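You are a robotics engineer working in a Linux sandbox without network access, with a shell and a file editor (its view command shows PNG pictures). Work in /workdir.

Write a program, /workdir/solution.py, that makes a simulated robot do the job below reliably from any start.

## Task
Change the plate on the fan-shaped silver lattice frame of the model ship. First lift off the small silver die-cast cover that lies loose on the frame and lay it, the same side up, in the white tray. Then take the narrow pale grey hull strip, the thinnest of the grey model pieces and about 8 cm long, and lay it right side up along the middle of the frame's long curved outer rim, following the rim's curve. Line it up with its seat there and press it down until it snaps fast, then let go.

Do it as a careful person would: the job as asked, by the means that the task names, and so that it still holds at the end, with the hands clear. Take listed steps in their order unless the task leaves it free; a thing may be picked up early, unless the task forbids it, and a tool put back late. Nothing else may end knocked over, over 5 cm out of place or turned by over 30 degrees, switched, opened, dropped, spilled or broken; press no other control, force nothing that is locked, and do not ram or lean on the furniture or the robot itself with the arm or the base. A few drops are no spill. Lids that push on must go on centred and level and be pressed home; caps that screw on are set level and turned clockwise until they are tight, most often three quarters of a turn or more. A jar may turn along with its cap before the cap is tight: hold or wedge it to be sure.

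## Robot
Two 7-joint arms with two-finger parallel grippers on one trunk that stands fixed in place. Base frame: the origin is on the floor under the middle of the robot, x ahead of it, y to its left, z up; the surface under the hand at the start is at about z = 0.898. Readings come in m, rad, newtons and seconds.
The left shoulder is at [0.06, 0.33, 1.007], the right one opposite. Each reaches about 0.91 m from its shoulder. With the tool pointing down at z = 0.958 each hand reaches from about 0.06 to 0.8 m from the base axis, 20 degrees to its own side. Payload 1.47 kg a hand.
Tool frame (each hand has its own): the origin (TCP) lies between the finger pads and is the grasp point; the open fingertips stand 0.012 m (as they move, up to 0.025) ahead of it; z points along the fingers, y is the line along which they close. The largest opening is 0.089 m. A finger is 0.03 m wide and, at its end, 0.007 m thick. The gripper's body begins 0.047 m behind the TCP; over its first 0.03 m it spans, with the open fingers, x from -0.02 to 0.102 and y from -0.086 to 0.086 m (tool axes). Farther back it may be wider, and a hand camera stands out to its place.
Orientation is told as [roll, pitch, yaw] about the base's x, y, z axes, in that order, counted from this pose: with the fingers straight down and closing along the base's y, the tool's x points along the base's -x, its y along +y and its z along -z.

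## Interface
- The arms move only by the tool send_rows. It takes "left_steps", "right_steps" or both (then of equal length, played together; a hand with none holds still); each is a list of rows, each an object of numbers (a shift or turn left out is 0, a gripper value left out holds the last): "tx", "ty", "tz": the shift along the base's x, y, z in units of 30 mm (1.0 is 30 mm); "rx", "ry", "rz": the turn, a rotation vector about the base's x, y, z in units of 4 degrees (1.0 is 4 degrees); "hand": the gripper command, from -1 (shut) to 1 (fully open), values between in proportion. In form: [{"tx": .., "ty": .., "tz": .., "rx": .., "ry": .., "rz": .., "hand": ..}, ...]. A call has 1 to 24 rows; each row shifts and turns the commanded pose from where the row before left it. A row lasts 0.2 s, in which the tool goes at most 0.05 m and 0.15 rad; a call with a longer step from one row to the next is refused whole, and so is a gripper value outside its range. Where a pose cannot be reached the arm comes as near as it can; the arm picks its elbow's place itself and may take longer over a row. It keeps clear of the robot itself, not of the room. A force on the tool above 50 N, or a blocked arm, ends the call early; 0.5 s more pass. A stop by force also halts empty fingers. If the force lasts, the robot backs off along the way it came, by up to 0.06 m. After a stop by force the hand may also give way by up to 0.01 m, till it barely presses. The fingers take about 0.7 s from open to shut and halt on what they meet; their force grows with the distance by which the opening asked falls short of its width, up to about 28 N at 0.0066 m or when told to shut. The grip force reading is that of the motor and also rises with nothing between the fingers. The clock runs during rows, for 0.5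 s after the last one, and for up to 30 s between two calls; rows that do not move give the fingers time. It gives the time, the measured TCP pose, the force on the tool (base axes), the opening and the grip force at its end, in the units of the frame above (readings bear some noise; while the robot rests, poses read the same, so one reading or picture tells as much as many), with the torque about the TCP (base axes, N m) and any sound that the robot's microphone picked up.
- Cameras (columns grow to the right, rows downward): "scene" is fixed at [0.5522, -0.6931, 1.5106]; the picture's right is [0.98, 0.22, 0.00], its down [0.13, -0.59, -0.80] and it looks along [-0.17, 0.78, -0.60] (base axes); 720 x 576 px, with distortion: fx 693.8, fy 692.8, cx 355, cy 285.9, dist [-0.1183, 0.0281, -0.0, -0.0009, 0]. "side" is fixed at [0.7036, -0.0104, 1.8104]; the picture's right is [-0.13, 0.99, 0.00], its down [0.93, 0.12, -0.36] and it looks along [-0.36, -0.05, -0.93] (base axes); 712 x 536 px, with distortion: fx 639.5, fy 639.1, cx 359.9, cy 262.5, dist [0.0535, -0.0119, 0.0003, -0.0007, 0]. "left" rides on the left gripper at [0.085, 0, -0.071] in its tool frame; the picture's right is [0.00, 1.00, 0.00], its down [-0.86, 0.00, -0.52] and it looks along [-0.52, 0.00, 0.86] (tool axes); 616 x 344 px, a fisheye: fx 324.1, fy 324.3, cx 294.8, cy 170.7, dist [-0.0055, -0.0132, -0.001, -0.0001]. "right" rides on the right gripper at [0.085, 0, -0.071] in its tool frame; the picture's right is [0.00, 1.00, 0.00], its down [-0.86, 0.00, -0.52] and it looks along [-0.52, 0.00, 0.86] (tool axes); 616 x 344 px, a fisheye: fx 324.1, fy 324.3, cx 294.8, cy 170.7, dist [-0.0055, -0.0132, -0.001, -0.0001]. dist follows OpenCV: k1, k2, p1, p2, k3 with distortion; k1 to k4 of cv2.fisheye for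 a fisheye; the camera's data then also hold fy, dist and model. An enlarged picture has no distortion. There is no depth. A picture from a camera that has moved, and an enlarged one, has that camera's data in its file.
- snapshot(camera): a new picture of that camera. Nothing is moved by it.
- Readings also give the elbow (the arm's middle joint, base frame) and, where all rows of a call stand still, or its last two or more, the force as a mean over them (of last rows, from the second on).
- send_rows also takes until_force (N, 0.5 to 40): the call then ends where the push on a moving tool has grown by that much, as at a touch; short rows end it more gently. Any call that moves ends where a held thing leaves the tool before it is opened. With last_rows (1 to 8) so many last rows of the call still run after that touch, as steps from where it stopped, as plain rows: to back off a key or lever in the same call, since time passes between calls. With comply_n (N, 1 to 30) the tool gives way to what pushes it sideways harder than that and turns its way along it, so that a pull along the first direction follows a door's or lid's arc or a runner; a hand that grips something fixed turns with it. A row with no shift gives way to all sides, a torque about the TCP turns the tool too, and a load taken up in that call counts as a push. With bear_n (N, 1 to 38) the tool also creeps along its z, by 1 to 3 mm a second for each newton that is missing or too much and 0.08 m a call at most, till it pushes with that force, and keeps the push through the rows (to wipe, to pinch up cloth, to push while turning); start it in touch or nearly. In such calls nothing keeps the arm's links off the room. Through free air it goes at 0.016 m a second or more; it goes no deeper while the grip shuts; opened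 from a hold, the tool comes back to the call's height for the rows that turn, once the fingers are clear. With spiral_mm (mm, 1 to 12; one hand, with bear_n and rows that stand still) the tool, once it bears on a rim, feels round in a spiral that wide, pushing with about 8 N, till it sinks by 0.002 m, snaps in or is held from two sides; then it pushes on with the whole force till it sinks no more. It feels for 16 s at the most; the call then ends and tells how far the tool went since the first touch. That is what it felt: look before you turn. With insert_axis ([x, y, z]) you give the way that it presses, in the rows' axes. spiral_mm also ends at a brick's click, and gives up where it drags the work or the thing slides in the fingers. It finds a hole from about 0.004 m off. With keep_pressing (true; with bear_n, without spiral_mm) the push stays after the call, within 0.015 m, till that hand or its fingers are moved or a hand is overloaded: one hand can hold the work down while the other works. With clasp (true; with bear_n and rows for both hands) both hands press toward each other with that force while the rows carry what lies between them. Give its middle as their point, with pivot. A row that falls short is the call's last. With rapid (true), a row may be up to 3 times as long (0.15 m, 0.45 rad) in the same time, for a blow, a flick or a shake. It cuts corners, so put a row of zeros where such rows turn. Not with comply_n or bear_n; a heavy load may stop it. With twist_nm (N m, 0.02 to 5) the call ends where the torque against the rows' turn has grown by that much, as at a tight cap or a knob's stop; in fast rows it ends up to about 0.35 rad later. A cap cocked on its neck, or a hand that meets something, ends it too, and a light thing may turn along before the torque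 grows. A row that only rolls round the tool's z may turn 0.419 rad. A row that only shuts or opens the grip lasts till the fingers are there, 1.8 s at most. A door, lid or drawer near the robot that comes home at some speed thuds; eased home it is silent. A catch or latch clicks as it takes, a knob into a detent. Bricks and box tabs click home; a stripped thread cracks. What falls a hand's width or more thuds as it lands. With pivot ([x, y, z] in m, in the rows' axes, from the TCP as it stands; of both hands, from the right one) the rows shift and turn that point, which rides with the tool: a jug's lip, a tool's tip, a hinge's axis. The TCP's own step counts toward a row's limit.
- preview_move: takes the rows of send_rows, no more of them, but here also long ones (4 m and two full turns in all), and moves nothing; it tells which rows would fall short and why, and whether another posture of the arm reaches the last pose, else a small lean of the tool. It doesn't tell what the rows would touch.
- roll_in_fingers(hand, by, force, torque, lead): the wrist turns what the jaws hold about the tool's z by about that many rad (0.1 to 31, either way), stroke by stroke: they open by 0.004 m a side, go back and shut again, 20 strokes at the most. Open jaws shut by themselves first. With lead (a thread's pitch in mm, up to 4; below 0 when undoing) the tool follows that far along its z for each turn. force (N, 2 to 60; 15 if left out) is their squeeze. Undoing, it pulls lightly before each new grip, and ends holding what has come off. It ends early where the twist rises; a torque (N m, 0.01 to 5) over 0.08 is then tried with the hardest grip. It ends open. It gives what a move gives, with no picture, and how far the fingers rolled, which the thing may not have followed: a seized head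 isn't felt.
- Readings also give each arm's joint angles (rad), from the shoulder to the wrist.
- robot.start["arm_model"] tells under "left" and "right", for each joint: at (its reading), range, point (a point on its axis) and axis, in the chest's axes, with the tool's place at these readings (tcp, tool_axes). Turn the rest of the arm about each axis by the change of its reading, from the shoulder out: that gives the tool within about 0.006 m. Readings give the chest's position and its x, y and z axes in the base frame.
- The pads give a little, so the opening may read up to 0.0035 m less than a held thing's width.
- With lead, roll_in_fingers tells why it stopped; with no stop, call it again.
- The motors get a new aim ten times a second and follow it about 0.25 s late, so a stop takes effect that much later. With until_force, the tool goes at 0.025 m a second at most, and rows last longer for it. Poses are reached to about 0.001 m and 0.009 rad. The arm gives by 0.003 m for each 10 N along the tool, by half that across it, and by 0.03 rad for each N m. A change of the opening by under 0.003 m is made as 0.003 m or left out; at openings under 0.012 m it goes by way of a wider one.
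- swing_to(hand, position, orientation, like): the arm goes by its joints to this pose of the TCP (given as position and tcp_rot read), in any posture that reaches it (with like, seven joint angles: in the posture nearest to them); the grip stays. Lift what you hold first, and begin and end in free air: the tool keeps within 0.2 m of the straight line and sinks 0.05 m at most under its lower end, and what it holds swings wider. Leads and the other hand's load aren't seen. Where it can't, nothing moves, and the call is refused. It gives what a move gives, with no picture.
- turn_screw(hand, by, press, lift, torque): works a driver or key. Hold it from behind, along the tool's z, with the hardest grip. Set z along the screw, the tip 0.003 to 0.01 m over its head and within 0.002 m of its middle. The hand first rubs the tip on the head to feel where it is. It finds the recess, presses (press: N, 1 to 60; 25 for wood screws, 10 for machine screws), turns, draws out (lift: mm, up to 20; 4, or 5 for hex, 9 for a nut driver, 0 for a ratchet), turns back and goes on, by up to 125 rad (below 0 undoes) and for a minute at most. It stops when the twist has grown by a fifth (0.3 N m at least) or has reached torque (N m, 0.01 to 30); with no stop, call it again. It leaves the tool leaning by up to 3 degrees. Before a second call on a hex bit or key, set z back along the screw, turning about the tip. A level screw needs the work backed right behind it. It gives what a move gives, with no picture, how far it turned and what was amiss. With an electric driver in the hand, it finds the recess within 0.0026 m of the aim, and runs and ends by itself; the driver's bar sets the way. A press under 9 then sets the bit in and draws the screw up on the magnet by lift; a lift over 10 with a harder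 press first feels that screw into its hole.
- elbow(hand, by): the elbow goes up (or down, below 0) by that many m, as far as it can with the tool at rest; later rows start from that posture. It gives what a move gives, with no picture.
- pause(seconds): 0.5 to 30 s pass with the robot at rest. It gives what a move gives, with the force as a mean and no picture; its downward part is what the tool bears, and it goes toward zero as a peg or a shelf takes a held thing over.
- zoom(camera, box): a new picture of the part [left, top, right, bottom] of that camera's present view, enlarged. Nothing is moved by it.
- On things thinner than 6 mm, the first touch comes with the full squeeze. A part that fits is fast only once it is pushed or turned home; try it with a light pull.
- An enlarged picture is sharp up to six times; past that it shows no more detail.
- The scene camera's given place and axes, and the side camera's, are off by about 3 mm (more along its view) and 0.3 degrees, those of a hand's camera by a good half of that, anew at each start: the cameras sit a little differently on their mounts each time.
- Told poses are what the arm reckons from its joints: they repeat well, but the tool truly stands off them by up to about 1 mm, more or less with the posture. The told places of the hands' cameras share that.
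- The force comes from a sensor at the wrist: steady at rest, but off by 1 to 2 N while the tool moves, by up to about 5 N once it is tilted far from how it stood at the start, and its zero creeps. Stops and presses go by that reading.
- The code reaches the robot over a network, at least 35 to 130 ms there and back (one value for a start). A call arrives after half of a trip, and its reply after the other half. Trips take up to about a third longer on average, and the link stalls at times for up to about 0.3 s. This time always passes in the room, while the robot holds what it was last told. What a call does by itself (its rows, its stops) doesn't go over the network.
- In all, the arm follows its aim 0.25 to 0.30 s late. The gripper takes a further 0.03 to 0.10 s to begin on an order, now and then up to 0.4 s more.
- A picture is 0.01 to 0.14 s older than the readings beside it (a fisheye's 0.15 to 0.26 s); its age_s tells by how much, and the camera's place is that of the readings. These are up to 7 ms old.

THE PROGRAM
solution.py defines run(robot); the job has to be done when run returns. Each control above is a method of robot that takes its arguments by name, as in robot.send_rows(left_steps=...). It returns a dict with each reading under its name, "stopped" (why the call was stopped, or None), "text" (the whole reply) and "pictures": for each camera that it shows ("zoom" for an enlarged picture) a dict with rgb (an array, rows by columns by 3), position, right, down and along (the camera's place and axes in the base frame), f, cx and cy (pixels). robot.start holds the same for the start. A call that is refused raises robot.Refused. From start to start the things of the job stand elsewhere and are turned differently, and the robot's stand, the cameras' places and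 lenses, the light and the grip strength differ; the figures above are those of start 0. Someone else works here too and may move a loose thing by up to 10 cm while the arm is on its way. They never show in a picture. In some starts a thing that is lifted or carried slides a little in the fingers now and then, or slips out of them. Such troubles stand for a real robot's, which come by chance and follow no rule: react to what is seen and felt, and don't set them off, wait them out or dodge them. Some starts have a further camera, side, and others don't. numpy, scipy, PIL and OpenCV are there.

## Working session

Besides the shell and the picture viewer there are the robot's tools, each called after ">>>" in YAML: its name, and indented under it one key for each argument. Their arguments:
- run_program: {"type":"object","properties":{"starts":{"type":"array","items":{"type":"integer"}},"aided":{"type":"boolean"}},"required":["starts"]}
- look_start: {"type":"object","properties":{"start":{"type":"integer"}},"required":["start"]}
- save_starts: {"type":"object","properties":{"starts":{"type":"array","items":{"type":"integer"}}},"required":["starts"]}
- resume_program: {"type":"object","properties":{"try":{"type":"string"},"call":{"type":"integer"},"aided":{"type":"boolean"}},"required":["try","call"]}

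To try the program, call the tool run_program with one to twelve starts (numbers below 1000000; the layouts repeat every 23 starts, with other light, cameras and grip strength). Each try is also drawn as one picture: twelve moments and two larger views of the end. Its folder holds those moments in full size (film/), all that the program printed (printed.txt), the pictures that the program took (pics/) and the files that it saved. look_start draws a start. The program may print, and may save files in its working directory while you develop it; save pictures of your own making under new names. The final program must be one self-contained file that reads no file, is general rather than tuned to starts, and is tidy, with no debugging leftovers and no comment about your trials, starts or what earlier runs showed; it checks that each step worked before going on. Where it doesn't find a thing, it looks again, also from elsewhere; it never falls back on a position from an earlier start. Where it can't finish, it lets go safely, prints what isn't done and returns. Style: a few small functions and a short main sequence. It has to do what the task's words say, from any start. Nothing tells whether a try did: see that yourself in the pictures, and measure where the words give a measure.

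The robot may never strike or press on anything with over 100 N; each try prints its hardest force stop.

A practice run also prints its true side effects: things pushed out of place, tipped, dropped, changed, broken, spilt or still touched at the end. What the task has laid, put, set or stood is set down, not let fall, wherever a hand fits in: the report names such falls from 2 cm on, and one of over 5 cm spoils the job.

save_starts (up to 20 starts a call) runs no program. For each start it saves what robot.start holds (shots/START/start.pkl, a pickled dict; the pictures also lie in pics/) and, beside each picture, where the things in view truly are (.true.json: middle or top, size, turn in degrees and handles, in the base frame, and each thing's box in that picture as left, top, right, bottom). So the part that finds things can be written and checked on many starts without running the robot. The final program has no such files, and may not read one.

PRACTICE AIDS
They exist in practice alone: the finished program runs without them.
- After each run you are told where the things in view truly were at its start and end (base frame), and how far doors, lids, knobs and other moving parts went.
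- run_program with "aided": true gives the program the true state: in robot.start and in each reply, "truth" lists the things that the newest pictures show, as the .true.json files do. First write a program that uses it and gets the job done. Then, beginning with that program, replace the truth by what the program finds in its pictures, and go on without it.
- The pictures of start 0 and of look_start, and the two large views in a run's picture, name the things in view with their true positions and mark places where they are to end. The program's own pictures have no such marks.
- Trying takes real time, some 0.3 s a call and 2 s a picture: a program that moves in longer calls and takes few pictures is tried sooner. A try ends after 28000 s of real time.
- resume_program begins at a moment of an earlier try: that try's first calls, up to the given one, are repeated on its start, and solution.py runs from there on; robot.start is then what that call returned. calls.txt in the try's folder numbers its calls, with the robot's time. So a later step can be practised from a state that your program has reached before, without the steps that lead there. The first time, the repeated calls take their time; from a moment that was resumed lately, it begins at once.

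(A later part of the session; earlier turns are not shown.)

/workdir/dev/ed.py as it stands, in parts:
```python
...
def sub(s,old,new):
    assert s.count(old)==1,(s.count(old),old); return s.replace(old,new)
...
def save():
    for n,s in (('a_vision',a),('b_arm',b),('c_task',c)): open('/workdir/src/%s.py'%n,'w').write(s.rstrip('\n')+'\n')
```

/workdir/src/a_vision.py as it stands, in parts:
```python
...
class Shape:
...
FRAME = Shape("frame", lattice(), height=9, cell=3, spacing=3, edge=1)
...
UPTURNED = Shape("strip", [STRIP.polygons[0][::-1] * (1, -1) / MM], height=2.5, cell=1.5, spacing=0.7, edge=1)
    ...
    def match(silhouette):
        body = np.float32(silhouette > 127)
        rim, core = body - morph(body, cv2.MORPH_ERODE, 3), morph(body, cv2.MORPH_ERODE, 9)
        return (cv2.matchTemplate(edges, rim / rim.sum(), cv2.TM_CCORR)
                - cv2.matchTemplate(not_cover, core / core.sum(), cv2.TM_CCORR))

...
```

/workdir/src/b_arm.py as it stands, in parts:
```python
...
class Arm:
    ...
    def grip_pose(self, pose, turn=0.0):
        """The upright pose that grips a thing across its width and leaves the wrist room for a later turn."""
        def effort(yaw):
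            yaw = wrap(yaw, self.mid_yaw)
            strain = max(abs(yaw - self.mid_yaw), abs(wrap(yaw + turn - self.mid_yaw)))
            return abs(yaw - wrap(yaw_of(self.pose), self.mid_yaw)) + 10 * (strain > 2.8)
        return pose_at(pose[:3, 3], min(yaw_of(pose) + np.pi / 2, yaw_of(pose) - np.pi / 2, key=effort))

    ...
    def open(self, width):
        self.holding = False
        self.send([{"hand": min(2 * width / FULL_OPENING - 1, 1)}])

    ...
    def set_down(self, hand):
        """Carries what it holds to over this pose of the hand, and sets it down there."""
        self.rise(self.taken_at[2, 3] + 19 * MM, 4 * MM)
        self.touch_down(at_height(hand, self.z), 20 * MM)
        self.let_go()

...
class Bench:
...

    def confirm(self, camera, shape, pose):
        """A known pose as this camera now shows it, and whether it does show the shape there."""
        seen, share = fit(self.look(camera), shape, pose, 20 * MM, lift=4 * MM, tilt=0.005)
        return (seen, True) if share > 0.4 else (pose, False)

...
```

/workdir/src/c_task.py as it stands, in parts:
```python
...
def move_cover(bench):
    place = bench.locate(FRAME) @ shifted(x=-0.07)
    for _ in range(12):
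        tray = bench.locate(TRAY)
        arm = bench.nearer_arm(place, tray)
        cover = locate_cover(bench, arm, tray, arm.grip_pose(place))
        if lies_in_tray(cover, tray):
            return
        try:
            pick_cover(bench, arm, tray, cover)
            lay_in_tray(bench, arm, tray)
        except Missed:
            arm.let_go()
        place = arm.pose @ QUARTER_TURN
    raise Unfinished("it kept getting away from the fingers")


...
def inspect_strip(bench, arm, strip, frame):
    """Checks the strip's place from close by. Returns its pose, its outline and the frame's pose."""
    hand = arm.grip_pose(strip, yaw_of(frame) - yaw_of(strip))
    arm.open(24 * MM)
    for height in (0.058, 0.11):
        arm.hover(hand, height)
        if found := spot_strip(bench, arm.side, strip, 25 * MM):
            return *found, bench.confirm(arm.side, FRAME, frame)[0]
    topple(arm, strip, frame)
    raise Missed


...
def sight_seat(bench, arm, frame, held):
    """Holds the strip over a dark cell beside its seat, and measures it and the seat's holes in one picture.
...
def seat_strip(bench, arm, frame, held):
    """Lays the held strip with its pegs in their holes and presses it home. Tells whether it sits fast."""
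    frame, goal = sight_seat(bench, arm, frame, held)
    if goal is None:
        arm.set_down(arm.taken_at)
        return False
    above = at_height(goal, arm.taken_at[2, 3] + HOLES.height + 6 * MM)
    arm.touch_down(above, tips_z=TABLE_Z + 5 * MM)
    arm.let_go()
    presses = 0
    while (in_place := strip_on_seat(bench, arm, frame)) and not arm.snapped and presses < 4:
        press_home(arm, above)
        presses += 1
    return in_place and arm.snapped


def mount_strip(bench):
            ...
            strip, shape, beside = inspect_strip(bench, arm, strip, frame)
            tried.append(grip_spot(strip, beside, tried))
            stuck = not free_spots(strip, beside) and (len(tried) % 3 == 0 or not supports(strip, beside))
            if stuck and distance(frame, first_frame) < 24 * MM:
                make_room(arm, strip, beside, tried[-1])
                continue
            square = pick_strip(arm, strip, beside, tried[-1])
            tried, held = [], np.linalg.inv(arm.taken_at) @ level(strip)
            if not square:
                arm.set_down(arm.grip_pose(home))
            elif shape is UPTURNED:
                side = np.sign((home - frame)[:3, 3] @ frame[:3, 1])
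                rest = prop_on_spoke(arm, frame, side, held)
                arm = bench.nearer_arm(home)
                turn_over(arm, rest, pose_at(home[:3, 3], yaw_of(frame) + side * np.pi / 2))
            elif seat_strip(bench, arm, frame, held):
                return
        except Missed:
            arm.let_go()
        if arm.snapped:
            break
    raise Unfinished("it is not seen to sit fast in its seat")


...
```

```bash
cd /workdir && awk '/^13[6-9] /{f=1} /^186 /{f=0} f' runs/096_start202/log.txt | grep -v "UPT\|snapshot\|find frame\|find \|findg" | cut -c1-165 | head -90
```

```text
      fit frame (482.3 -201.0 909.9 | 0.00 0.00 -0.14) -> (477.8 -193.5 911.5 | -0.08 0.05 -0.06) 0.59
      lone [0.78, 0.23, 2.17] ['(421.2 -24.4 901.3 | 0.00 0.00 4.67)']
137 zoom {'camera': 'left', 'box': [0, 139, 65, 172]}
      findZ strip (424.2 -24.9 905.0 | 0.81 -16.24 5.00) 0.81 0.00
      findZg strip (423.9 -24.4 905.7 | -0.52 -16.33 4.98) 0.87 0.10
138 163.4 R send<open n=1  p=[431.6, -75.6, 1017.4] rot=[0.0, 0.1, -90.4] F=[0.2, -0.6, -0.3] op=23.6 g=0  
139 164.6 R send<follow n=3  p=[423.9, -24.3, 956.1] rot=[-0.2, -0.4, -85.1] F=[-0.1, -0.4, 0.0] op=23.6 g=0  
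141 zoom {'camera': 'right', 'box': [169, 130, 429, 260]}
      findZ strip (425.0 -22.6 909.4 | -4.17 0.12 2.27) 0.84 0.00
      fit frame (482.4 -200.9 910.1 | 0.00 0.00 -0.11) -> (478.1 -190.2 907.4 | 0.01 -0.03 -0.29) 0.27
142 166.0 R send<open n=1  p=[423.5, -24.2, 955.6] rot=[-0.2, -0.3, -85.1] F=[0.1, -0.3, -0.1] op=18.8 g=0  
143 167.0 R send<follow n=2  p=[423.4, -22.2, 943.7] rot=[-0.1, 0.0, -87.4] F=[0.2, 0.2, -0.3] op=18.8 g=0  
144 172.5 R send<touch_down n=24 {'until_force': 2.5} p=[423.1, -23.0, 921.8] rot=[-0.1, -0.1, -87.4] F=[-0.4, 0.2, -0.3] op=18.8 g=0 STOP the force on t 
145 173.9 R send<touch_down n=9 {'until_force': 2.5} p=[423.2, -23.0, 921.8] rot=[-0.1, -0.1, -87.4] F=[-0.3, -0.3, -0.1] op=18.8 g=0 STOP the force on t 
146 174.7 R send<straddle n=1  p=[423.2, -23.0, 921.8] rot=[-0.1, 0.0, -87.4] F=[-0.5, -0.3, -0.2] op=18.8 g=0  
147 176.0 R send<open n=1  p=[423.0, -22.6, 921.7] rot=[-0.1, 0.0, -87.4] F=[-1.3, -0.5, 2.2] op=9.6 g=18  
      TRUE narrow hull strip ([0.425, -0.032, 0.904], -88.0, 13)
148 177.6 R send<follow n=5  p=[422.9, -22.4, 941.0] rot=[0.0, 0.0, -87.3] F=[-0.1, -0.4, -0.7] op=9.6 g=18  
      TRUE narrow hull strip ([0.424, -0.032, 0.923], -88.0, 13)
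149 180.0 R send<follow n=9  p=[451.8, -199.7, 940.8] rot=[0.1, 0.2, -90.1] F=[0.2, -0.5, 0.1] op=9.6 g=18  
      TRUE narrow hull strip ([0.453, -0.209, 0.922], -91.0, 13)
      fit frame (482.4 -200.9 910.1 | 0.00 0.00 -0.11) -> (478.2 -192.3 906.3 | -0.44 0.23 -0.17) 0.58
151 180.9 R send<follow n=1  p=[447.4, -189.8, 941.9] rot=[0.0, -0.1, -89.6] F=[-0.5, -0.3, -0.6] op=9.6 g=18  
      TRUE narrow hull strip ([0.448, -0.199, 0.924], -90.0, 13)
      fit frame (478.2 -192.3 906.3 | -0.44 0.23 -0.17) -> (477.6 -191.9 906.0 | -0.12 0.28 -0.01) 0.55
153 zoom {'camera': 'right', 'box': [176, 190, 436, 320]}
      fit seat (475.1 -190.0 907.5 | 0.00 0.00 -0.01) -> (475.7 -191.1 907.8 | -0.00 -0.00 0.40) 1.00
      fit strip (449.4 -189.9 920.3 | -0.11 -0.12 0.04) -> (449.2 -193.5 920.3 | -0.11 -0.12 0.14) 0.36
154 181.9 R send<follow n=1  p=[447.6, -189.7, 942.3] rot=[0.0, 0.0, -89.6] F=[-0.4, 0.0, -0.5] op=9.6 g=18  
      TRUE narrow hull strip ([0.449, -0.199, 0.924], -90.0, 13)
      fit frame (477.6 -191.9 906.0 | -0.12 0.28 -0.01) -> (478.3 -191.8 906.6 | -0.14 0.24 -0.05) 0.54
156 zoom {'camera': 'right', 'box': [176, 190, 436, 320]}
      fit seat (475.8 -189.9 908.1 | 0.00 0.00 -0.05) -> (475.8 -191.2 907.8 | 0.00 0.00 0.40) 1.00
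      fit strip (449.6 -189.8 920.7 | 0.00 -0.11 0.04) -> (449.2 -193.4 920.7 | 0.00 -0.11 0.15) 0.36
157 182.9 R send<follow n=1  p=[447.6, -189.7, 942.3] rot=[0.0, 0.0, -89.6] F=[-0.2, -0.2, -0.5] op=9.6 g=18  
      fit frame (478.3 -191.8 906.6 | -0.14 0.24 -0.05) -> (478.3 -191.8 906.7 | -0.15 0.24 -0.05) 0.53
159 zoom {'camera': 'right', 'box': [176, 190, 436, 320]}
      fit seat (475.8 -189.9 908.2 | 0.00 0.00 -0.05) -> (475.8 -191.2 907.8 | 0.00 -0.00 0.39) 1.00
      fit strip (449.6 -189.8 920.7 | 0.00 -0.11 0.04) -> (449.2 -193.4 920.7 | 0.00 -0.11 0.16) 0.36
160 186.0 R send<follow n=9  p=[424.0, -22.3, 942.4] rot=[0.0, 0.1, -87.6] F=[-0.1, 0.0, -0.2] op=9.6 g=19  
      TRUE narrow hull strip ([0.425, -0.032, 0.924], -88.0, 11)
161 191.0 R send<touch_down n=24 {'until_force': 2.5} p=[424.0, -21.8, 922.2] rot=[0.0, 0.0, -87.6] F=[0.0, -0.1, -0.1] op=9.6 g=19 STOP the force on t 
      TRUE narrow hull strip ([0.425, -0.031, 0.904], -88.0, 11)
162 192.3 R send<touch_down n=10 {'until_force': 2.5} p=[424.0, -21.9, 922.1] rot=[0.0, 0.0, -87.6] F=[-0.1, -0.3, 0.3] op=9.6 g=20 STOP the force on t 
163 193.3 R send<open n=1  p=[424.0, -21.9, 922.1] rot=[0.0, 0.0, -87.6] F=[-0.2, -0.2, -0.3] op=18.8 g=0  
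      TRUE narrow hull strip ([0.425, -0.031, 0.904], -88.0, 14)
164 194.7 R send<follow n=4  p=[423.8, -21.8, 937.3] rot=[0.0, 0.0, -87.6] F=[-0.1, 0.2, -0.8] op=18.8 g=0  
165 195.7 R send<follow n=2  p=[423.5, -22.4, 982.8] rot=[0.0, 0.0, -87.6] F=[0.1, -0.2, -0.8] op=18.8 g=0  
166 197.1 R send<open n=1  p=[423.5, -22.0, 983.2] rot=[0.0, 0.0, -87.6] F=[-0.1, -0.6, -0.7] op=88.4 g=0  
167 197.9 R send<follow n=1  p=[423.9, -22.3, 1017.5] rot=[0.0, 0.0, -87.6] F=[0.0, 0.2, -0.5] op=88.4 g=0  
      fit frame (482.4 -200.9 910.1 | 0.00 0.00 -0.11) -> (482.9 -200.9 910.8 | -0.24 -0.07 -0.12) 0.94
      lone [1.04, -0.18, 1.65] ['(410.0 -256.1 901.3 | 0.00 0.00 165.15)']
      fit frame (482.4 -200.9 910.1 | 0.00 0.00 -0.11) -> (477.6 -190.8 907.1 | -0.19 0.13 -0.04) 0.62
      lone [0.42, 0.06, 1.09] ['(425.5 -18.5 901.3 | 0.00 0.00 180.00)']
      fit frame (482.4 -200.9 910.1 | 0.00 0.00 -0.11) -> (482.4 -200.9 910.1 | 0.00 0.00 -0.11) 0.00
      fit frame (482.4 -200.9 910.1 | 0.00 0.00 -0.11) -> (477.5 -193.8 910.7 | -0.09 0.02 -0.05) 0.81
172 zoom {'camera': 'right', 'box': [203, 80, 399, 178]}
      findZ strip (425.2 -22.9 910.5 | -3.45 0.35 2.40) 0.86 0.00
173 203.2 R send<open n=1  p=[423.8, -21.9, 1017.8] rot=[0.0, 0.0, -87.6] F=[-0.1, -0.1, -0.5] op=24.0 g=0  
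174 204.2 R send<follow n=2  p=[425.3, -23.2, 956.9] rot=[0.0, 0.0, -87.6] F=[0.3, -0.6, 0.2] op=24.0 g=0  
176 zoom {'camera': 'right', 'box': [169, 135, 429, 265]}
      findZ strip (425.4 -23.2 908.9 | -4.83 1.25 2.28) 0.85 0.00
      fit frame (482.4 -200.9 910.2 | 0.00 0.00 -0.12) -> (478.1 -190.7 908.1 | 0.01 -0.00 -0.27) 0.22
177 205.7 R send<open n=1  p=[425.0, -23.8, 956.2] rot=[0.0, 0.0, -87.6] F=[0.3, -0.4, -0.3] op=19.2 g=0  
178 206.7 R send<follow n=2  p=[423.7, -22.4, 942.7] rot=[0.0, 0.0, -87.6] F=[0.0, 0.2, -0.7] op=19.2 g=0  
179 211.9 R send<touch_down n=24 {'until_force': 2.5} p=[423.7, -22.3, 921.9] rot=[0.0, 0.0, -87.6] F=[0.1, -0.6, -0.3] op=19.2 g=0 STOP the force on t 
180 213.2 R send<touch_down n=9 {'until_force': 2.5} p=[423.7, -22.4, 922.0] rot=[0.0, 0.0, -87.6] F=[-0.4, -0.5, 0.3] op=19.2 g=0 STOP the force on t 
181 213.9 R send<straddle n=1  p=[423.8, -22.3, 922.0] rot=[0.0, 0.0, -87.6] F=[0.0, -0.4, 1.4] op=19.2 g=0  
182 214.9 R send<open n=1  p=[423.3, -22.3, 921.7] rot=[-0.1, -0.1, -87.7] F=[0.0, -0.3, 0.5] op=9.6 g=20  
      TRUE narrow hull strip ([0.425, -0.032, 0.904], -88.0, 13)
183 216.5 R send<follow n=5  p=[423.8, -22.8, 940.4] rot=[-0.1, -0.1, -87.7] F=[0.2, 0.2, -0.6] op=9.6 g=20  
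      TRUE narrow hull strip ([0.425, -0.032, 0.922], -88.0, 11)
184 218.9 R send<follow n=9  p=[450.8, -197.9, 942.2] rot=[0.0, 0.1, -89.9] F=[-0.4, 0.1, -0.6] op=9.6 g=19  
      TRUE narrow hull strip ([0.452, -0.207, 0.924], -90.0, 10)
      TRUE narrow hull strip ([0.452, -0.208, 0.924], -90.0, 10)
      fit frame (482.4 -200.9 910.2 | 0.00 0.00 -0.12) -> (478.2 -192.0 906.8 | -0.21 0.26 0.00) 0.54
```

```bash
cd /workdir && cat > dev/besidestat.py <<'E'
import re,glob,numpy as np
np.set_printoptions(suppress=True,linewidth=200)
rows=[];sl=[]
for f in sorted(glob.glob('runs/0[6-9]*/log.txt')):
    L=open(f).read().splitlines(); T=None;F=None
    for i,l in enumerate(L):
        m=re.match(r'\s*TRUE narrow hull strip \(\[(.*?)\], (.*?), (.*?)\)',l)
        if m: T=np.array(eval(m[1]))*1000; tilt=float(m[3])
        m=re.match(r'\s*TRUE metal ship frame \(\[(.*?)\], (.*?),',l)
        if m: F=np.array(eval(m[1]))*1000; fy=np.radians(float(m[2])+90); F=F[:2]+88.3*np.array([np.cos(fy),np.sin(fy)])
        m=re.match(r'\s*fit frame \((.*?)\|.*-> \((.*?)\|(.*)\) ([\d.]+)',l)
        if m and 'findZ' in L[i-1] and i+1<len(L) and 'send<open' in L[i+1] and F is not None:
            a,b=np.array(m[1].split(),float),np.array(m[2].split(),float); yaw=np.radians(float(m[3].split()[2]))
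            # error of the frame at the corner/point nearest to the strip
            r=T[:2]-F; r=r*min(1,140/np.linalg.norm(r)); d=yaw-fy
            e=b[:2]-F+d*np.array([-r[1],r[0]])
            rows.append((float(m[4]),np.linalg.norm(a[:2]-F),np.linalg.norm(e),np.linalg.norm(T[:2]-F)))
R=np.array(rows); print(len(R))
for lo,hi in ((0,.02),(.02,.05),(.05,.1),(.1,.15),(.15,.2),(.2,.3),(.3,.4),(.4,.6),(.6,1.01)):
    k=(R[:,0]>=lo)&(R[:,0]<hi)
    if k.any(): print(lo,hi,k.sum(),'before',np.percentile(R[k,1],[50,90,100]).round(1),'after',np.percentile(R[k,2],[50,90,100]).round(1),'dist',np.percentile(R[k,3],[0,50]).round())
E
python3 dev/besidestat.py
```

```text
793
0 0.02 145 before [ 2.2  3.9 14.1] after [ 2.2  4.7 12.9] dist [231. 327.]
0.02 0.05 26 before [2.2 3.8 4.6] after [ 8.9 16.8 21.1] dist [218. 275.]
0.05 0.1 38 before [2.2 2.3 8.1] after [ 5.5 12.2 18.9] dist [217. 268.]
0.1 0.15 21 before [2.2 2.2 4.5] after [ 5.1  8.3 14.7] dist [200. 249.]
0.15 0.2 19 before [2.2 3.7 5.1] after [ 4.9  6.8 10.9] dist [171. 245.]
0.2 0.3 11 before [3.9 7.2 7.2] after [4.5 5.3 6.5] dist [171. 181.]
0.3 0.4 3 before [3.7 7.7 8.7] after [2.4 3.7 4.1] dist [170. 183.]
0.4 0.6 99 before [ 2.2  3.1 10. ] after [4.4 5.9 7.2] dist [ 3. 73.]
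0.6 1.01 431 before [ 2.2  4.  14. ] after [3.4 5.1 7. ] dist [ 2. 29.]
```

```bash
cd /workdir && cat > /tmp/e.py <<'E'
exec(open('dev/ed.py').read())
b=sub(b,'def confirm(self, camera, shape, pose):','def confirm(self, camera, shape, pose, needed=0.4):')
b=sub(b,'if share > 0.4 else (pose, False)','if share > needed else (pose, False)')
c=sub(c,'return *found, bench.confirm(arm.side, FRAME, frame)[0]','return *found, bench.confirm(arm.side, FRAME, frame, needed=0.2)[0]')
c=sub(c,'''    """Lays the held strip with its pegs in their holes and presses it home. Tells whether it sits fast."""
    frame, goal = sight_seat(bench, arm, frame, held)
    if goal is None:
        arm.set_down(arm.taken_at)
        return False
''','''    """Lays the held strip with its pegs in their holes and presses it home. Tells whether it sits fast.

    If it can't be lined up, it stays in the hand.
    """
    frame, goal = sight_seat(bench, arm, frame, held)
    if goal is None:
        return False
''')
c=sub(c,'''            if not square:
                arm.set_down(arm.grip_pose(home))
            elif shape is UPTURNED:
''','''            if square and shape is UPTURNED:
''')
c=sub(c,'''            elif seat_strip(bench, arm, frame, held):
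                return
''','''            elif square and seat_strip(bench, arm, frame, held):
                return
            elif arm.holding:
                arm.set_down(arm.grip_pose(home))
''')
save()
E
python3 /tmp/e.py; ./build.sh; sed -n '/^def mount_strip/,/^def run/p' src/c_task.py; awk '/^ 2[0-9] |^ 1[0-9] |^  [0-9] /{f=1} /^125 /{f=0} f' runs/096_start202/log.txt | grep "TRUE die\|STOP the held\|find_cover" | cut -c1-150
```

```text
981 solution.py
def mount_strip(bench):
    """Each round takes the strip as it lies: back from the frame to the table, over if upturned, else to its seat."""
    frame = first_frame = bench.locate(FRAME)
    arm, tried = None, []
    strip = home = bench.locate(STRIP, lambda: search_strip(bench, frame, frame))
    for _ in range(40):
        if arm:
            strip, frame = find_again(bench, arm, frame, home), bench.locate(FRAME)
        arm = bench.nearer_arm(strip, frame, home)
        try:
            strip, shape, beside = inspect_strip(bench, arm, strip, frame)
            tried.append(grip_spot(strip, beside, tried))
            stuck = not free_spots(strip, beside) and (len(tried) % 3 == 0 or not supports(strip, beside))
            if stuck and distance(frame, first_frame) < 24 * MM:
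                make_room(arm, strip, beside, tried[-1])
                continue
            square = pick_strip(arm, strip, beside, tried[-1])
            tried, held = [], np.linalg.inv(arm.taken_at) @ level(strip)
            if square and shape is UPTURNED:
                side = np.sign((home - frame)[:3, 3] @ frame[:3, 1])
                rest = prop_on_spoke(arm, frame, side, held)
                arm = bench.nearer_arm(home)
                turn_over(arm, rest, pose_at(home[:3, 3], yaw_of(frame) + side * np.pi / 2))
            elif square and seat_strip(bench, arm, frame, held):
                return
            elif arm.holding:
                arm.set_down(arm.grip_pose(home))
        except Missed:
            arm.let_go()
        if arm.snapped:
            break
    raise Unfinished("it is not seen to sit fast in its seat")


def run(robot):
      find_cover (417.4 -192.9 914.0 | 0.00 0.00 4.00) ['0.91@417,-193', '0.64@288,-136', '0.55@357,-128']
      find_cover (419.9 -196.4 914.0 | 0.00 0.00 0.00) ['0.90@420,-196', '0.56@553,-112', '0.52@268,-304']
      TRUE die-cast hull cover ([0.42, -0.196, 0.912], -91.0, 0)
 14  23.5 R send<follow n=3  p=[419.6, -196.4, 949.8] rot=[0.1, -0.3, -89.9] F=[-0.1, 0.0, -0.2] op=18.0 g=0 STOP the held thing left the tool; the co
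      TRUE die-cast hull cover ([0.42, -0.197, 0.912], -93.0, 0)
      find_cover (418.8 -194.2 914.0 | 0.00 0.00 0.00) ['0.94@419,-194', '0.64@356,-130', '0.56@360,-166']
      find_cover (419.8 -196.2 914.0 | 0.00 0.00 0.00) ['0.91@420,-196', '0.56@346,-147', '0.55@307,-106']
      TRUE die-cast hull cover ([0.421, -0.196, 0.912], -92.0, 0)
      TRUE die-cast hull cover ([0.42, -0.197, 0.925], -92.0, 0)
 34  44.2 R send<follow n=12  p=[470.4, -166.2, 949.5] rot=[-0.1, -0.2, -55.9] F=[-0.2, 0.0, 0.0] op=18.0 g=0 STOP the held thing left the tool; the c
      TRUE die-cast hull cover ([0.439, -0.186, 0.912], -86.0, 0)
      find_cover (436.7 -187.7 914.0 | 0.00 0.00 4.00) ['0.81@437,-188', '0.53@359,-164', '0.50@407,-153']
      find_cover (439.2 -189.7 914.0 | 0.00 0.00 4.00) ['0.85@439,-190', '0.55@555,-112', '0.53@346,-148']
      TRUE die-cast hull cover ([0.44, -0.186, 0.912], -88.0, 0)
      TRUE die-cast hull cover ([0.439, -0.187, 0.926], -88.0, 0)
 54  64.5 R send<follow n=11  p=[478.7, -165.5, 950.2] rot=[-0.2, -0.2, -56.5] F=[-0.1, -0.1, -0.4] op=18.4 g=0 STOP the held thing left the tool; the
      TRUE die-cast hull cover ([0.449, -0.179, 0.91], -80.0, 10)
      find_cover (444.7 -179.9 914.0 | 0.00 0.00 12.00) ['0.92@445,-180', '0.48@359,-163', '0.48@409,-150']
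      find_cover (448.7 -184.9 914.0 | 0.00 0.00 8.00) ['0.90@449,-185', '0.57@555,-87', '0.53@533,-72']
      TRUE die-cast hull cover ([0.448, -0.18, 0.91], -83.0, 10)
      TRUE die-cast hull cover ([0.448, -0.179, 0.925], -83.0, 10)
 74  84.9 R send<follow n=11  p=[501.2, -152.6, 950.2] rot=[-0.3, 0.0, -40.7] F=[0.0, -0.2, 0.0] op=18.0 g=0 STOP the held thing left the tool; the co
      TRUE die-cast hull cover ([0.477, -0.162, 0.913], -56.0, 4)
      find_cover (473.6 -160.4 914.0 | 0.00 0.00 36.00) ['0.93@474,-160', '0.46@436,-171', '0.45@556,-57']
      find_cover (474.6 -160.9 914.0 | 0.00 0.00 32.00) ['0.88@475,-161', '0.81@575,-44', '0.80@575,-69']
      TRUE die-cast hull cover ([0.475, -0.163, 0.913], -59.0, 2)
      TRUE die-cast hull cover ([0.475, -0.163, 0.928], -59.0, 2)
      TRUE die-cast hull cover ([0.556, -0.115, 0.927], -1.0, 2)
      TRUE die-cast hull cover ([0.555, -0.116, 0.939], -1.0, 2)
      TRUE die-cast hull cover ([0.669, -0.05, 0.94], -1.0, 2)
      TRUE die-cast hull cover ([0.669, -0.05, 0.939], -1.0, 2)
      TRUE die-cast hull cover ([0.664, -0.048, 0.937], -91.0, 3)
      TRUE die-cast hull cover ([0.664, -0.048, 0.912], -91.0, 3)
      TRUE die-cast hull cover ([0.664, -0.047, 0.91], -91.0, 0)
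      TRUE die-cast hull cover ([0.664, -0.048, 0.91], -91.0, 0)
      TRUE die-cast hull cover ([0.664, -0.048, 0.909], -91.0, 0)
      find_cover (664.1 -43.9 914.0 | 0.00 0.00 0.00) ['0.73@769,-144', '0.67@664,-44', '0.63@757,-168']
```

```bash
cd /workdir && sed -i 's/    for _ in range(12):/    for _ in range(20):/' src/c_task.py && ./build.sh && rm -rf src_v10 && cp -r src src_v10
```

```text
981 solution.py
```

>>> run_program:
  starts: [212,213,214,215,216,217,218,219,220,221,222,202]
  aided: true

```text
start 212: the program ran to its end; ended at 120 s after 82 calls; force stops 0; side effects: none; picture: runs/097_start212/film.png
truly, at the start (base frame, m): die-cast hull cover middle [0.496, -0.051, 0.912], turned -90.0 degrees; parts tray top [0.67, 0.0, 0.903], turned -90.0 degrees; metal ship frame middle [0.465, -0.05, 0.903], turned -90.0 degrees; narrow hull strip middle [0.399, 0.198, 0.899], turned -90.0 degrees; strip of black tape middle [0.599, -0.161, 0.9], turned -90.0 degrees; nipper handle middle [0.661, -0.177, 0.904], turned to -0.0 degrees (shut 0.0, open 16.0); tweezers middle [0.646, 0.13, 0.905], turned -21.0 degrees; tweezers leg middle [0.641, 0.138, 0.905], turned to -0.0 degrees (shut 0.0, open 5.0); computer mouse middle [0.661, -0.287, 0.918], turned -78.0 degrees; parts tray middle [0.67, 0.0, 0.91], turned -90.0 degrees; phone middle [0.645, 0.293, 0.906], turned -96.0 degrees; sprue nippers middle [0.707, -0.18, 0.904], turned -106.0 degrees; remote number 9 key middle [0.701, 0.21, 0.917], slid to -0.0 (shut 0.0, open 0.001); window insert middle [0.649, -0.352, 0.901], turned -19.0 degrees; remote number 8 key middle [0.704, 0.22, 0.917], slid to -0.0 (shut 0.0, open 0.001); measuring cup middle [0.714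, 0.16, 0.916], turned -90.0 degrees
truly, at the end (base frame, m): die-cast hull cover middle [0.669, 0.001, 0.909], turned 89.0 degrees; parts tray top [0.67, 0.0, 0.903], turned -90.0 degrees; metal ship frame middle [0.465, -0.05, 0.903], turned -90.0 degrees; model holder stand middle [0.61, -0.442, 0.93], turned -90.0 degrees; pipette middle [0.593, 0.508, 0.905], turned 8.0 degrees; bridge deck middle [0.398, 0.713, 0.907], turned -90.0 degrees; black pigment tub middle [0.584, -0.589, 0.922], turned -90.0 degrees; cable clip middle [0.607, 0.405, 0.906], turned -62.0 degrees; white charging plug middle [0.577, 0.569, 0.9], turned 180.0 degrees; work light key middle [0.623, 0.543, 0.936], slid to -0.0 (shut 0.0, open 0.001); mixing cup middle [0.631, 0.49, 0.92], turned -50.0 degrees; hand drill grip middle [0.647, -0.441, 0.914], turned -86.0 degrees; pocket work light middle [0.643, 0.538, 0.915], turned -90.0 degrees; lamp remote key middle [0.663, 0.443, 0.922], slid to -0.0 (shut 0.0, open 0.001); work light dimmer key middle [0.667, 0.543, 0.936], slid to -0.0 (shut 0.0, open 0.001); pink sanding stick middle [0.651, -0.385, 0.902], turned -28.0 degrees
truly, parts that move: nipper handle turns from 0 (shut) to 16 (open) degrees: -0 at the start, -0 to -0 on the way, -0 at the end; tweezers leg turns from 0 (shut) to 5 (open) degrees: -0 at the start, -0 to -0 on the way, -0 at the end; remote number 9 key slides from 0 (shut) to 1 (open) mm: -0 at the start, -0 to -0 on the way, -0 at the end; remote number 8 key slides from 0 (shut) to 1 (open) mm: -0 at the start, -0 to -0 on the way, -0 at the end; starboard frame screw turns from 0 (shut) to 3240 (open) degrees: -0 at the start, -0 to -0 on the way, 0 at the end; port frame screw turns from 0 (shut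) to 3240 (open) degrees: -0 at the start, -0 to -0 on the way, 0 at the end; torch button slides from 0 (shut) to 2 (open) mm: -0 at the start, -0 to -0 on the way, -0 at the end; lamp remote key slides from 0 (shut) to 1 (open) mm: -0 at the start, -0 to -0 on the way, -0 at the end
slips 0 short 0

start 213: the program ran to its end; ended at 112 s after 72 calls; force stops 0; side effects: none; picture: runs/097_start213/film.png
truly, at the start (base frame, m): die-cast hull cover middle [0.503, -0.101, 0.912], turned -90.0 degrees; parts tray top [0.67, -0.05, 0.903], turned -90.0 degrees; metal ship frame middle [0.472, -0.1, 0.903], turned -90.0 degrees; narrow hull strip middle [0.399, 0.148, 0.899], turned -90.0 degrees; strip of black tape middle [0.599, -0.211, 0.9], turned -90.0 degrees; tweezers middle [0.646, 0.08, 0.905], turned -21.0 degrees; tweezers leg middle [0.641, 0.088, 0.905], turned to -0.0 degrees (shut 0.0, open 5.0); phone middle [0.645, 0.243, 0.906], turned -96.0 degrees; nipper handle middle [0.661, -0.227, 0.904], turned to -0.0 degrees (shut 0.0, open 16.0); cable clip middle [0.607, 0.355, 0.906], turned -62.0 degrees; parts tray middle [0.67, -0.05, 0.91], turned -90.0 degrees; computer mouse middle [0.661, -0.337, 0.918], turned -78.0 degrees; remote number 9 key middle [0.701, 0.16, 0.917], slid to -0.0 (shut 0.0, open 0.001); remote number 8 key middle [0.704, 0.17, 0.917], slid to -0.0 (shut 0.0, open 0.001); remote number 7 key middle [0.707, 0.181, 0.917], slid to -0.0 (shut 0.0, open 0.001); remote number 6 key middle [0.711, 0.157, 0.917], slid to -0.0 (shut 0.0, open 0.001)
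truly, at the end (base frame, m): die-cast hull cover middle [0.671, -0.053, 0.909], turned 89.0 degrees; parts tray top [0.67, -0.05, 0.903], turned -90.0 degrees; metal ship frame middle [0.472, -0.099, 0.903], turned -90.0 degrees; bridge deck middle [0.398, 0.663, 0.907], turned -90.0 degrees; model holder stand middle [0.61, -0.492, 0.93], turned -90.0 degrees; pipette middle [0.593, 0.458, 0.905], turned 8.0 degrees; white charging plug middle [0.577, 0.519, 0.9], turned 180.0 degrees; work light key middle [0.623, 0.493, 0.936], slid to -0.0 (shut 0.0, open 0.001); mixing cup middle [0.631, 0.44, 0.92], turned -50.0 degrees; cable clip middle [0.607, 0.355, 0.906], turned -62.0 degrees; black pigment tub middle [0.584, -0.639, 0.922], turned -90.0 degrees; pocket work light middle [0.643, 0.488, 0.915], turned -90.0 degrees; hand drill grip middle [0.647, -0.491, 0.914], turned -86.0 degrees; pink sanding stick middle [0.651, -0.435, 0.902], turned -28.0 degrees; window insert middle [0.649, -0.402, 0.901], turned -19.0 degrees; lamp remote middle [0.664, 0.389, 0.91], turned -99.0 degrees
truly, parts that move: tweezers leg turns from 0 (shut) to 5 (open) degrees: -0 at the start, -0 to -0 on the way, -0 at the end; nipper handle turns from 0 (shut) to 16 (open) degrees: -0 at the start, -0 to -0 on the way, -0 at the end; remote number 9 key slides from 0 (shut) to 1 (open) mm: -0 at the start, -0 to -0 on the way, -0 at the end; remote number 8 key slides from 0 (shut) to 1 (open) mm: -0 at the start, -0 to -0 on the way, -0 at the end; remote number 7 key slides from 0 (shut) to 1 (open) mm: -0 at the start, -0 to -0 on the way, -0 at the end; remote number 6 key slides from 0 (shut) to 1 (open) mm: -0 at the start, -0 to -0 on the way, -0 at the end; work light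 key slides from 0 (shut) to 1 (open) mm: -0 at the start, -0 to -0 on the way, -0 at the end; port frame screw turns from 0 (shut) to 3240 (open) degrees: -0 at the start, -0 to -0 on the way, 0 at the end
slips 0 short 0

start 214: the program ran to its end; ended at 102 s after 73 calls; force stops 0; side effects: none; picture: runs/097_start214/film.png
truly, at the start (base frame, m): die-cast hull cover middle [0.319, -0.151, 0.912], turned -90.0 degrees; parts tray top [0.62, -0.1, 0.903], turned -90.0 degrees; metal ship frame middle [0.288, -0.15, 0.903], turned -90.0 degrees; narrow hull strip middle [0.349, 0.098, 0.899], turned -90.0 degrees; starboard frame screw middle [0.207, -0.194, 0.913], turned to -0.0 degrees (shut 0.0, open 3240.0); port frame screw middle [0.207, -0.106, 0.913], turned to -0.0 degrees (shut 0.0, open 3240.0); tweezers middle [0.596, 0.03, 0.905], turned -21.0 degrees; tweezers leg middle [0.591, 0.038, 0.905], turned to -0.0 degrees (shut 0.0, open 5.0); strip of black tape middle [0.549, -0.261, 0.9], turned -90.0 degrees; phone middle [0.595, 0.193, 0.906], turned -96.0 degrees; remote number 9 key middle [0.651, 0.11, 0.917], slid to -0.0 (shut 0.0, open 0.001); remote number 8 key middle [0.654, 0.12, 0.917], slid to -0.0 (shut 0.0, open 0.001); cable clip middle [0.557, 0.305, 0.906], turned -62.0 degrees; remote number 7 key middle [0.657, 0.131, 0.917], slid to -0.0 (shut 0.0, open 0.001); remote number 6 key middle [0.661, 0.107, 0.917], slid to -0.0 (shut 0.0, open 0.001); remote number 5 key middle [0.664, 0.117, 0.917], slid to -0.0 (shut 0.0, open 0.001)
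truly, at the end (base frame, m): die-cast hull cover middle [0.618, -0.099, 0.909], turned -91.0 degrees; parts tray top [0.62, -0.1, 0.903], turned -90.0 degrees; metal ship frame middle [0.287, -0.15, 0.903], turned -90.0 degrees; bridge deck middle [0.348, 0.613, 0.907], turned -90.0 degrees; white charging plug middle [0.527, 0.469, 0.9], turned 180.0 degrees; work light key middle [0.573, 0.443, 0.936], slid to -0.0 (shut 0.0, open 0.001); pipette middle [0.543, 0.408, 0.905], turned 8.0 degrees; model holder stand middle [0.56, -0.542, 0.93], turned -90.0 degrees; mixing cup middle [0.581, 0.39, 0.92], turned -50.0 degrees; pocket work light middle [0.593, 0.438, 0.915], turned -90.0 degrees; work light dimmer key middle [0.617, 0.443, 0.936], slid to -0.0 (shut 0.0, open 0.001); cable clip middle [0.557, 0.305, 0.906], turned -62.0 degrees; water bottle cap middle [0.35, 0.81, 1.051], turned -90.0 degrees; window insert middle [0.599, -0.452, 0.901], turned -19.0 degrees; hand drill grip middle [0.597, -0.541, 0.914], turned -86.0 degrees; small camera middle [0.607, 0.544, 0.922], turned -148.0 degrees
truly, parts that move: starboard frame screw turns from 0 (shut) to 3240 (open) degrees: -0 at the start, -0 to -0 on the way, 0 at the end; port frame screw turns from 0 (shut) to 3240 (open) degrees: -0 at the start, -0 to -0 on the way, 0 at the end; tweezers leg turns from 0 (shut) to 5 (open) degrees: -0 at the start, -0 to -0 on the way, -0 at the end; remote number 9 key slides from 0 (shut) to 1 (open) mm: -0 at the start, -0 to -0 on the way, -0 at the end; remote number 8 key slides from 0 (shut) to 1 (open) mm: -0 at the start, -0 to -0 on the way, -0 at the end; remote number 7 key slides from 0 (shut) to 1 (open) mm: -0 at the start, -0 to -0 on the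 way, -0 at the end; remote number 6 key slides from 0 (shut) to 1 (open) mm: -0 at the start, -0 to -0 on the way, -0 at the end; remote number 5 key slides from 0 (shut) to 1 (open) mm: -0 at the start, -0 to -0 on the way, -0 at the end
slips 0 short 0

start 215: the program ran to its end; ended at 331 s after 230 calls; force stops 0; side effects: none; picture: runs/097_start215/film.png
truly, at the start (base frame, m): die-cast hull cover middle [0.421, 0.002, 0.912], turned -90.0 degrees; parts tray top [0.67, 0.0, 0.903], turned -90.0 degrees; metal ship frame middle [0.39, 0.003, 0.903], turned -90.0 degrees; narrow hull strip middle [0.399, 0.198, 0.899], turned -90.0 degrees; starboard frame screw middle [0.309, -0.041, 0.913], turned to -0.0 degrees (shut 0.0, open 3240.0); port frame screw middle [0.309, 0.047, 0.913], turned to -0.0 degrees (shut 0.0, open 3240.0); phone middle [0.645, 0.293, 0.906], turned -96.0 degrees; tweezers leg middle [0.641, 0.138, 0.905], turned to -0.0 degrees (shut 0.0, open 5.0); tweezers middle [0.646, 0.13, 0.905], turned -21.0 degrees; cable clip middle [0.607, 0.405, 0.906], turned -62.0 degrees; strip of black tape middle [0.599, -0.161, 0.9], turned -90.0 degrees; remote number 9 key middle [0.701, 0.21, 0.917], slid to -0.0 (shut 0.0, open 0.001); remote number 8 key middle [0.704, 0.22, 0.917], slid to -0.0 (shut 0.0, open 0.001); remote number 7 key middle [0.707, 0.231, 0.917], slid to -0.0 (shut 0.0, open 0.001); remote number 6 key middle [0.711, 0.207, 0.917], slid to -0.0 (shut 0.0, open 0.001); remote number 5 key middle [0.714, 0.217, 0.917], slid to -0.0 (shut 0.0, open 0.001)
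truly, at the end (base frame, m): die-cast hull cover middle [0.668, 0.001, 0.909], turned -92.0 degrees; parts tray top [0.67, 0.0, 0.903], turned -90.0 degrees; metal ship frame middle [0.398, -0.016, 0.903], turned -100.0 degrees; model holder stand middle [0.61, -0.442, 0.93], turned -90.0 degrees; pipette middle [0.593, 0.508, 0.905], turned 8.0 degrees; bridge deck middle [0.398, 0.713, 0.907], turned -90.0 degrees; black pigment tub middle [0.584, -0.589, 0.922], turned -90.0 degrees; cable clip middle [0.607, 0.405, 0.906], turned -62.0 degrees; white charging plug middle [0.577, 0.569, 0.9], turned 180.0 degrees; work light key middle [0.623, 0.543, 0.936], slid to -0.0 (shut 0.0, open 0.001); mixing cup middle [0.631, 0.49, 0.92], turned -50.0 degrees; hand drill grip middle [0.647, -0.441, 0.914], turned -86.0 degrees; pocket work light middle [0.643, 0.538, 0.915], turned -90.0 degrees; lamp remote key middle [0.663, 0.443, 0.922], slid to -0.0 (shut 0.0, open 0.001); work light dimmer key middle [0.667, 0.543, 0.936], slid to -0.0 (shut 0.0, open 0.001); camera record key middle [0.633, 0.645, 0.949], slid to -0.0 (shut 0.0, open 0.001)
truly, parts that move: starboard frame screw turns from 0 (shut) to 3240 (open) degrees: -0 at the start, -0 to -0 on the way, 0 at the end; port frame screw turns from 0 (shut) to 3240 (open) degrees: -0 at the start, -0 to -0 on the way, 0 at the end; tweezers leg turns from 0 (shut) to 5 (open) degrees: -0 at the start, -0 to -0 on the way, -0 at the end; remote number 9 key slides from 0 (shut) to 1 (open) mm: -0 at the start, -0 to -0 on the way, -0 at the end; remote number 8 key slides from 0 (shut) to 1 (open) mm: -0 at the start, -0 to -0 on the way, -0 at the end; remote number 7 key slides from 0 (shut) to 1 (open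) mm: -0 at the start, -0 to -0 on the way, -0 at the end; remote number 6 key slides from 0 (shut) to 1 (open) mm: -0 at the start, -0 to -0 on the way, -0 at the end; remote number 5 key slides from 0 (shut) to 1 (open) mm: -0 at the start, -0 to -0 on the way, -0 at the end
slips 4 short 0

start 216: the program ran to its end; ended at 104 s after 73 calls; force stops 0; side effects: none; picture: runs/097_start216/film.png
truly, at the start (base frame, m): die-cast hull cover middle [0.48, -0.101, 0.912], turned -90.0 degrees; parts tray top [0.67, -0.05, 0.903], turned -90.0 degrees; metal ship frame middle [0.449, -0.1, 0.903], turned -90.0 degrees; narrow hull strip middle [0.399, 0.148, 0.899], turned -90.0 degrees; strip of black tape middle [0.599, -0.211, 0.9], turned -90.0 degrees; tweezers middle [0.646, 0.08, 0.905], turned -21.0 degrees; tweezers leg middle [0.641, 0.088, 0.905], turned to -0.0 degrees (shut 0.0, open 5.0); nipper handle middle [0.661, -0.227, 0.904], turned to -0.0 degrees (shut 0.0, open 16.0); phone middle [0.645, 0.243, 0.906], turned -96.0 degrees; remote number 9 key middle [0.701, 0.16, 0.917], slid to -0.0 (shut 0.0, open 0.001); computer mouse middle [0.661, -0.337, 0.918], turned -78.0 degrees; parts tray middle [0.67, -0.05, 0.91], turned -90.0 degrees; cable clip middle [0.607, 0.355, 0.906], turned -62.0 degrees; remote number 8 key middle [0.704, 0.17, 0.917], slid to -0.0 (shut 0.0, open 0.001); remote number 7 key middle [0.707, 0.181, 0.917], slid to -0.0 (shut 0.0, open 0.001); remote number 6 key middle [0.711, 0.157, 0.917], slid to -0.0 (shut 0.0, open 0.001)
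truly, at the end (base frame, m): die-cast hull cover middle [0.667, -0.048, 0.909], turned -92.0 degrees; parts tray top [0.67, -0.05, 0.903], turned -90.0 degrees; metal ship frame middle [0.449, -0.1, 0.903], turned -90.0 degrees; bridge deck middle [0.398, 0.663, 0.907], turned -90.0 degrees; model holder stand middle [0.61, -0.492, 0.93], turned -90.0 degrees; pipette middle [0.593, 0.458, 0.905], turned 8.0 degrees; white charging plug middle [0.577, 0.519, 0.9], turned 180.0 degrees; work light key middle [0.623, 0.493, 0.936], slid to -0.0 (shut 0.0, open 0.001); mixing cup middle [0.631, 0.44, 0.92], turned -50.0 degrees; cable clip middle [0.607, 0.355, 0.906], turned -62.0 degrees; black pigment tub middle [0.584, -0.639, 0.922], turned -90.0 degrees; pocket work light middle [0.643, 0.488, 0.915], turned -90.0 degrees; hand drill grip middle [0.647, -0.491, 0.914], turned -86.0 degrees; pink sanding stick middle [0.651, -0.435, 0.902], turned -28.0 degrees; lamp remote key middle [0.663, 0.393, 0.922], slid to -0.0 (shut 0.0, open 0.001); window insert middle [0.649, -0.402, 0.901], turned -19.0 degrees
truly, parts that move: tweezers leg turns from 0 (shut) to 5 (open) degrees: -0 at the start, -0 to -0 on the way, -0 at the end; nipper handle turns from 0 (shut) to 16 (open) degrees: -0 at the start, -0 to -0 on the way, -0 at the end; remote number 9 key slides from 0 (shut) to 1 (open) mm: -0 at the start, -0 to -0 on the way, -0 at the end; remote number 8 key slides from 0 (shut) to 1 (open) mm: -0 at the start, -0 to -0 on the way, -0 at the end; remote number 7 key slides from 0 (shut) to 1 (open) mm: -0 at the start, -0 to -0 on the way, -0 at the end; remote number 6 key slides from 0 (shut) to 1 (open) mm: -0 at the start, -0 to -0 on the way, -0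 at the end; work light key slides from 0 (shut) to 1 (open) mm: -0 at the start, -0 to -0 on the way, -0 at the end; lamp remote key slides from 0 (shut) to 1 (open) mm: -0 at the start, -0 to -0 on the way, -0 at the end
slips 0 short 0

start 217: the program ran to its end; ended at 137 s after 96 calls; force stops 0; side effects: none; picture: runs/097_start217/film.png
truly, at the start (base frame, m): die-cast hull cover middle [0.458, -0.051, 0.912], turned -90.0 degrees; parts tray top [0.67, 0.0, 0.903], turned -90.0 degrees; metal ship frame middle [0.427, -0.05, 0.903], turned -90.0 degrees; narrow hull strip middle [0.399, 0.198, 0.899], turned -90.0 degrees; strip of black tape middle [0.599, -0.161, 0.9], turned -90.0 degrees; tweezers middle [0.646, 0.13, 0.905], turned -21.0 degrees; tweezers leg middle [0.641, 0.138, 0.905], turned to -0.0 degrees (shut 0.0, open 5.0); nipper handle middle [0.661, -0.177, 0.904], turned to -0.0 degrees (shut 0.0, open 16.0); computer mouse middle [0.661, -0.287, 0.918], turned -78.0 degrees; phone middle [0.645, 0.293, 0.906], turned -96.0 degrees; window insert middle [0.649, -0.352, 0.901], turned -19.0 degrees; remote number 9 key middle [0.701, 0.21, 0.917], slid to -0.0 (shut 0.0, open 0.001); parts tray middle [0.67, 0.0, 0.91], turned -90.0 degrees; sprue nippers middle [0.707, -0.18, 0.904], turned -106.0 degrees; model holder stand middle [0.61, -0.442, 0.93], turned -90.0 degrees; window insert middle [0.659, -0.353, 0.901], turned -7.0 degrees
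truly, at the end (base frame, m): die-cast hull cover middle [0.667, 0.0, 0.909], turned -92.0 degrees; parts tray top [0.67, 0.0, 0.903], turned -90.0 degrees; metal ship frame middle [0.427, -0.05, 0.903], turned -90.0 degrees; model holder stand middle [0.61, -0.442, 0.93], turned -90.0 degrees; pipette middle [0.593, 0.508, 0.905], turned 8.0 degrees; bridge deck middle [0.398, 0.713, 0.907], turned -90.0 degrees; black pigment tub middle [0.584, -0.589, 0.922], turned -90.0 degrees; cable clip middle [0.607, 0.405, 0.906], turned -62.0 degrees; white charging plug middle [0.577, 0.569, 0.9], turned 180.0 degrees; work light key middle [0.623, 0.543, 0.936], slid to -0.0 (shut 0.0, open 0.001); mixing cup middle [0.631, 0.49, 0.92], turned -50.0 degrees; hand drill grip middle [0.647, -0.441, 0.914], turned -86.0 degrees; pocket work light middle [0.643, 0.538, 0.915], turned -90.0 degrees; lamp remote key middle [0.663, 0.443, 0.922], slid to -0.0 (shut 0.0, open 0.001); work light dimmer key middle [0.667, 0.543, 0.936], slid to -0.0 (shut 0.0, open 0.001); pink sanding stick middle [0.651, -0.385, 0.902], turned -28.0 degrees
truly, parts that move: tweezers leg turns from 0 (shut) to 5 (open) degrees: -0 at the start, -0 to -0 on the way, -0 at the end; nipper handle turns from 0 (shut) to 16 (open) degrees: -0 at the start, -0 to -0 on the way, -0 at the end; remote number 9 key slides from 0 (shut) to 1 (open) mm: -0 at the start, -0 to -0 on the way, -0 at the end; work light key slides from 0 (shut) to 1 (open) mm: -0 at the start, -0 to -0 on the way, -0 at the end; lamp remote key slides from 0 (shut) to 1 (open) mm: -0 at the start, -0 to -0 on the way, -0 at the end; port frame screw turns from 0 (shut) to 3240 (open) degrees: -0 at the start, -0 to -0 on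 the way, 0 at the end; starboard frame screw turns from 0 (shut) to 3240 (open) degrees: -0 at the start, -0 to -0 on the way, 0 at the end; work light dimmer key slides from 0 (shut) to 1 (open) mm: -0 at the start, -0 to -0 on the way, -0 at the end
slips 1 short 0

start 218: the program ran to its end; ended at 115 s after 76 calls; force stops 0; side effects: none; picture: runs/097_start218/film.png
truly, at the start (base frame, m): die-cast hull cover middle [0.421, -0.169, 0.912], turned -90.0 degrees; parts tray top [0.67, -0.05, 0.903], turned -90.0 degrees; metal ship frame middle [0.39, -0.168, 0.903], turned -90.0 degrees; starboard frame screw middle [0.309, -0.212, 0.913], turned to -0.0 degrees (shut 0.0, open 3240.0); port frame screw middle [0.309, -0.124, 0.913], turned to -0.0 degrees (shut 0.0, open 3240.0); narrow hull strip middle [0.399, 0.148, 0.899], turned -90.0 degrees; strip of black tape middle [0.599, -0.211, 0.9], turned -90.0 degrees; tweezers middle [0.646, 0.08, 0.905], turned -21.0 degrees; tweezers leg middle [0.641, 0.088, 0.905], turned to -0.0 degrees (shut 0.0, open 5.0); nipper handle middle [0.661, -0.227, 0.904], turned to -0.0 degrees (shut 0.0, open 16.0); phone middle [0.645, 0.243, 0.906], turned -96.0 degrees; computer mouse middle [0.661, -0.337, 0.918], turned -78.0 degrees; remote number 9 key middle [0.701, 0.16, 0.917], slid to -0.0 (shut 0.0, open 0.001); parts tray middle [0.67, -0.05, 0.91], turned -90.0 degrees; cable clip middle [0.607, 0.355, 0.906], turned -62.0 degrees; remote number 6 key middle [0.711, 0.157, 0.917], slid to -0.0 (shut 0.0, open 0.001)
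truly, at the end (base frame, m): die-cast hull cover middle [0.673, -0.057, 0.909], turned 89.0 degrees; parts tray top [0.67, -0.05, 0.903], turned -90.0 degrees; metal ship frame middle [0.389, -0.168, 0.903], turned -90.0 degrees; bridge deck middle [0.398, 0.663, 0.907], turned -90.0 degrees; model holder stand middle [0.61, -0.492, 0.93], turned -90.0 degrees; pipette middle [0.593, 0.458, 0.905], turned 8.0 degrees; white charging plug middle [0.577, 0.519, 0.9], turned 180.0 degrees; work light key middle [0.623, 0.493, 0.936], slid to -0.0 (shut 0.0, open 0.001); mixing cup middle [0.631, 0.44, 0.92], turned -50.0 degrees; cable clip middle [0.607, 0.355, 0.906], turned -62.0 degrees; black pigment tub middle [0.584, -0.639, 0.922], turned -90.0 degrees; pocket work light middle [0.643, 0.488, 0.915], turned -90.0 degrees; hand drill grip middle [0.647, -0.491, 0.914], turned -86.0 degrees; narrow hull strip middle [0.475, -0.17, 0.909], turned -90.0 degrees; work light dimmer key middle [0.667, 0.493, 0.936], slid to -0.0 (shut 0.0, open 0.001); pink sanding stick middle [0.651, -0.435, 0.902], turned -28.0 degrees
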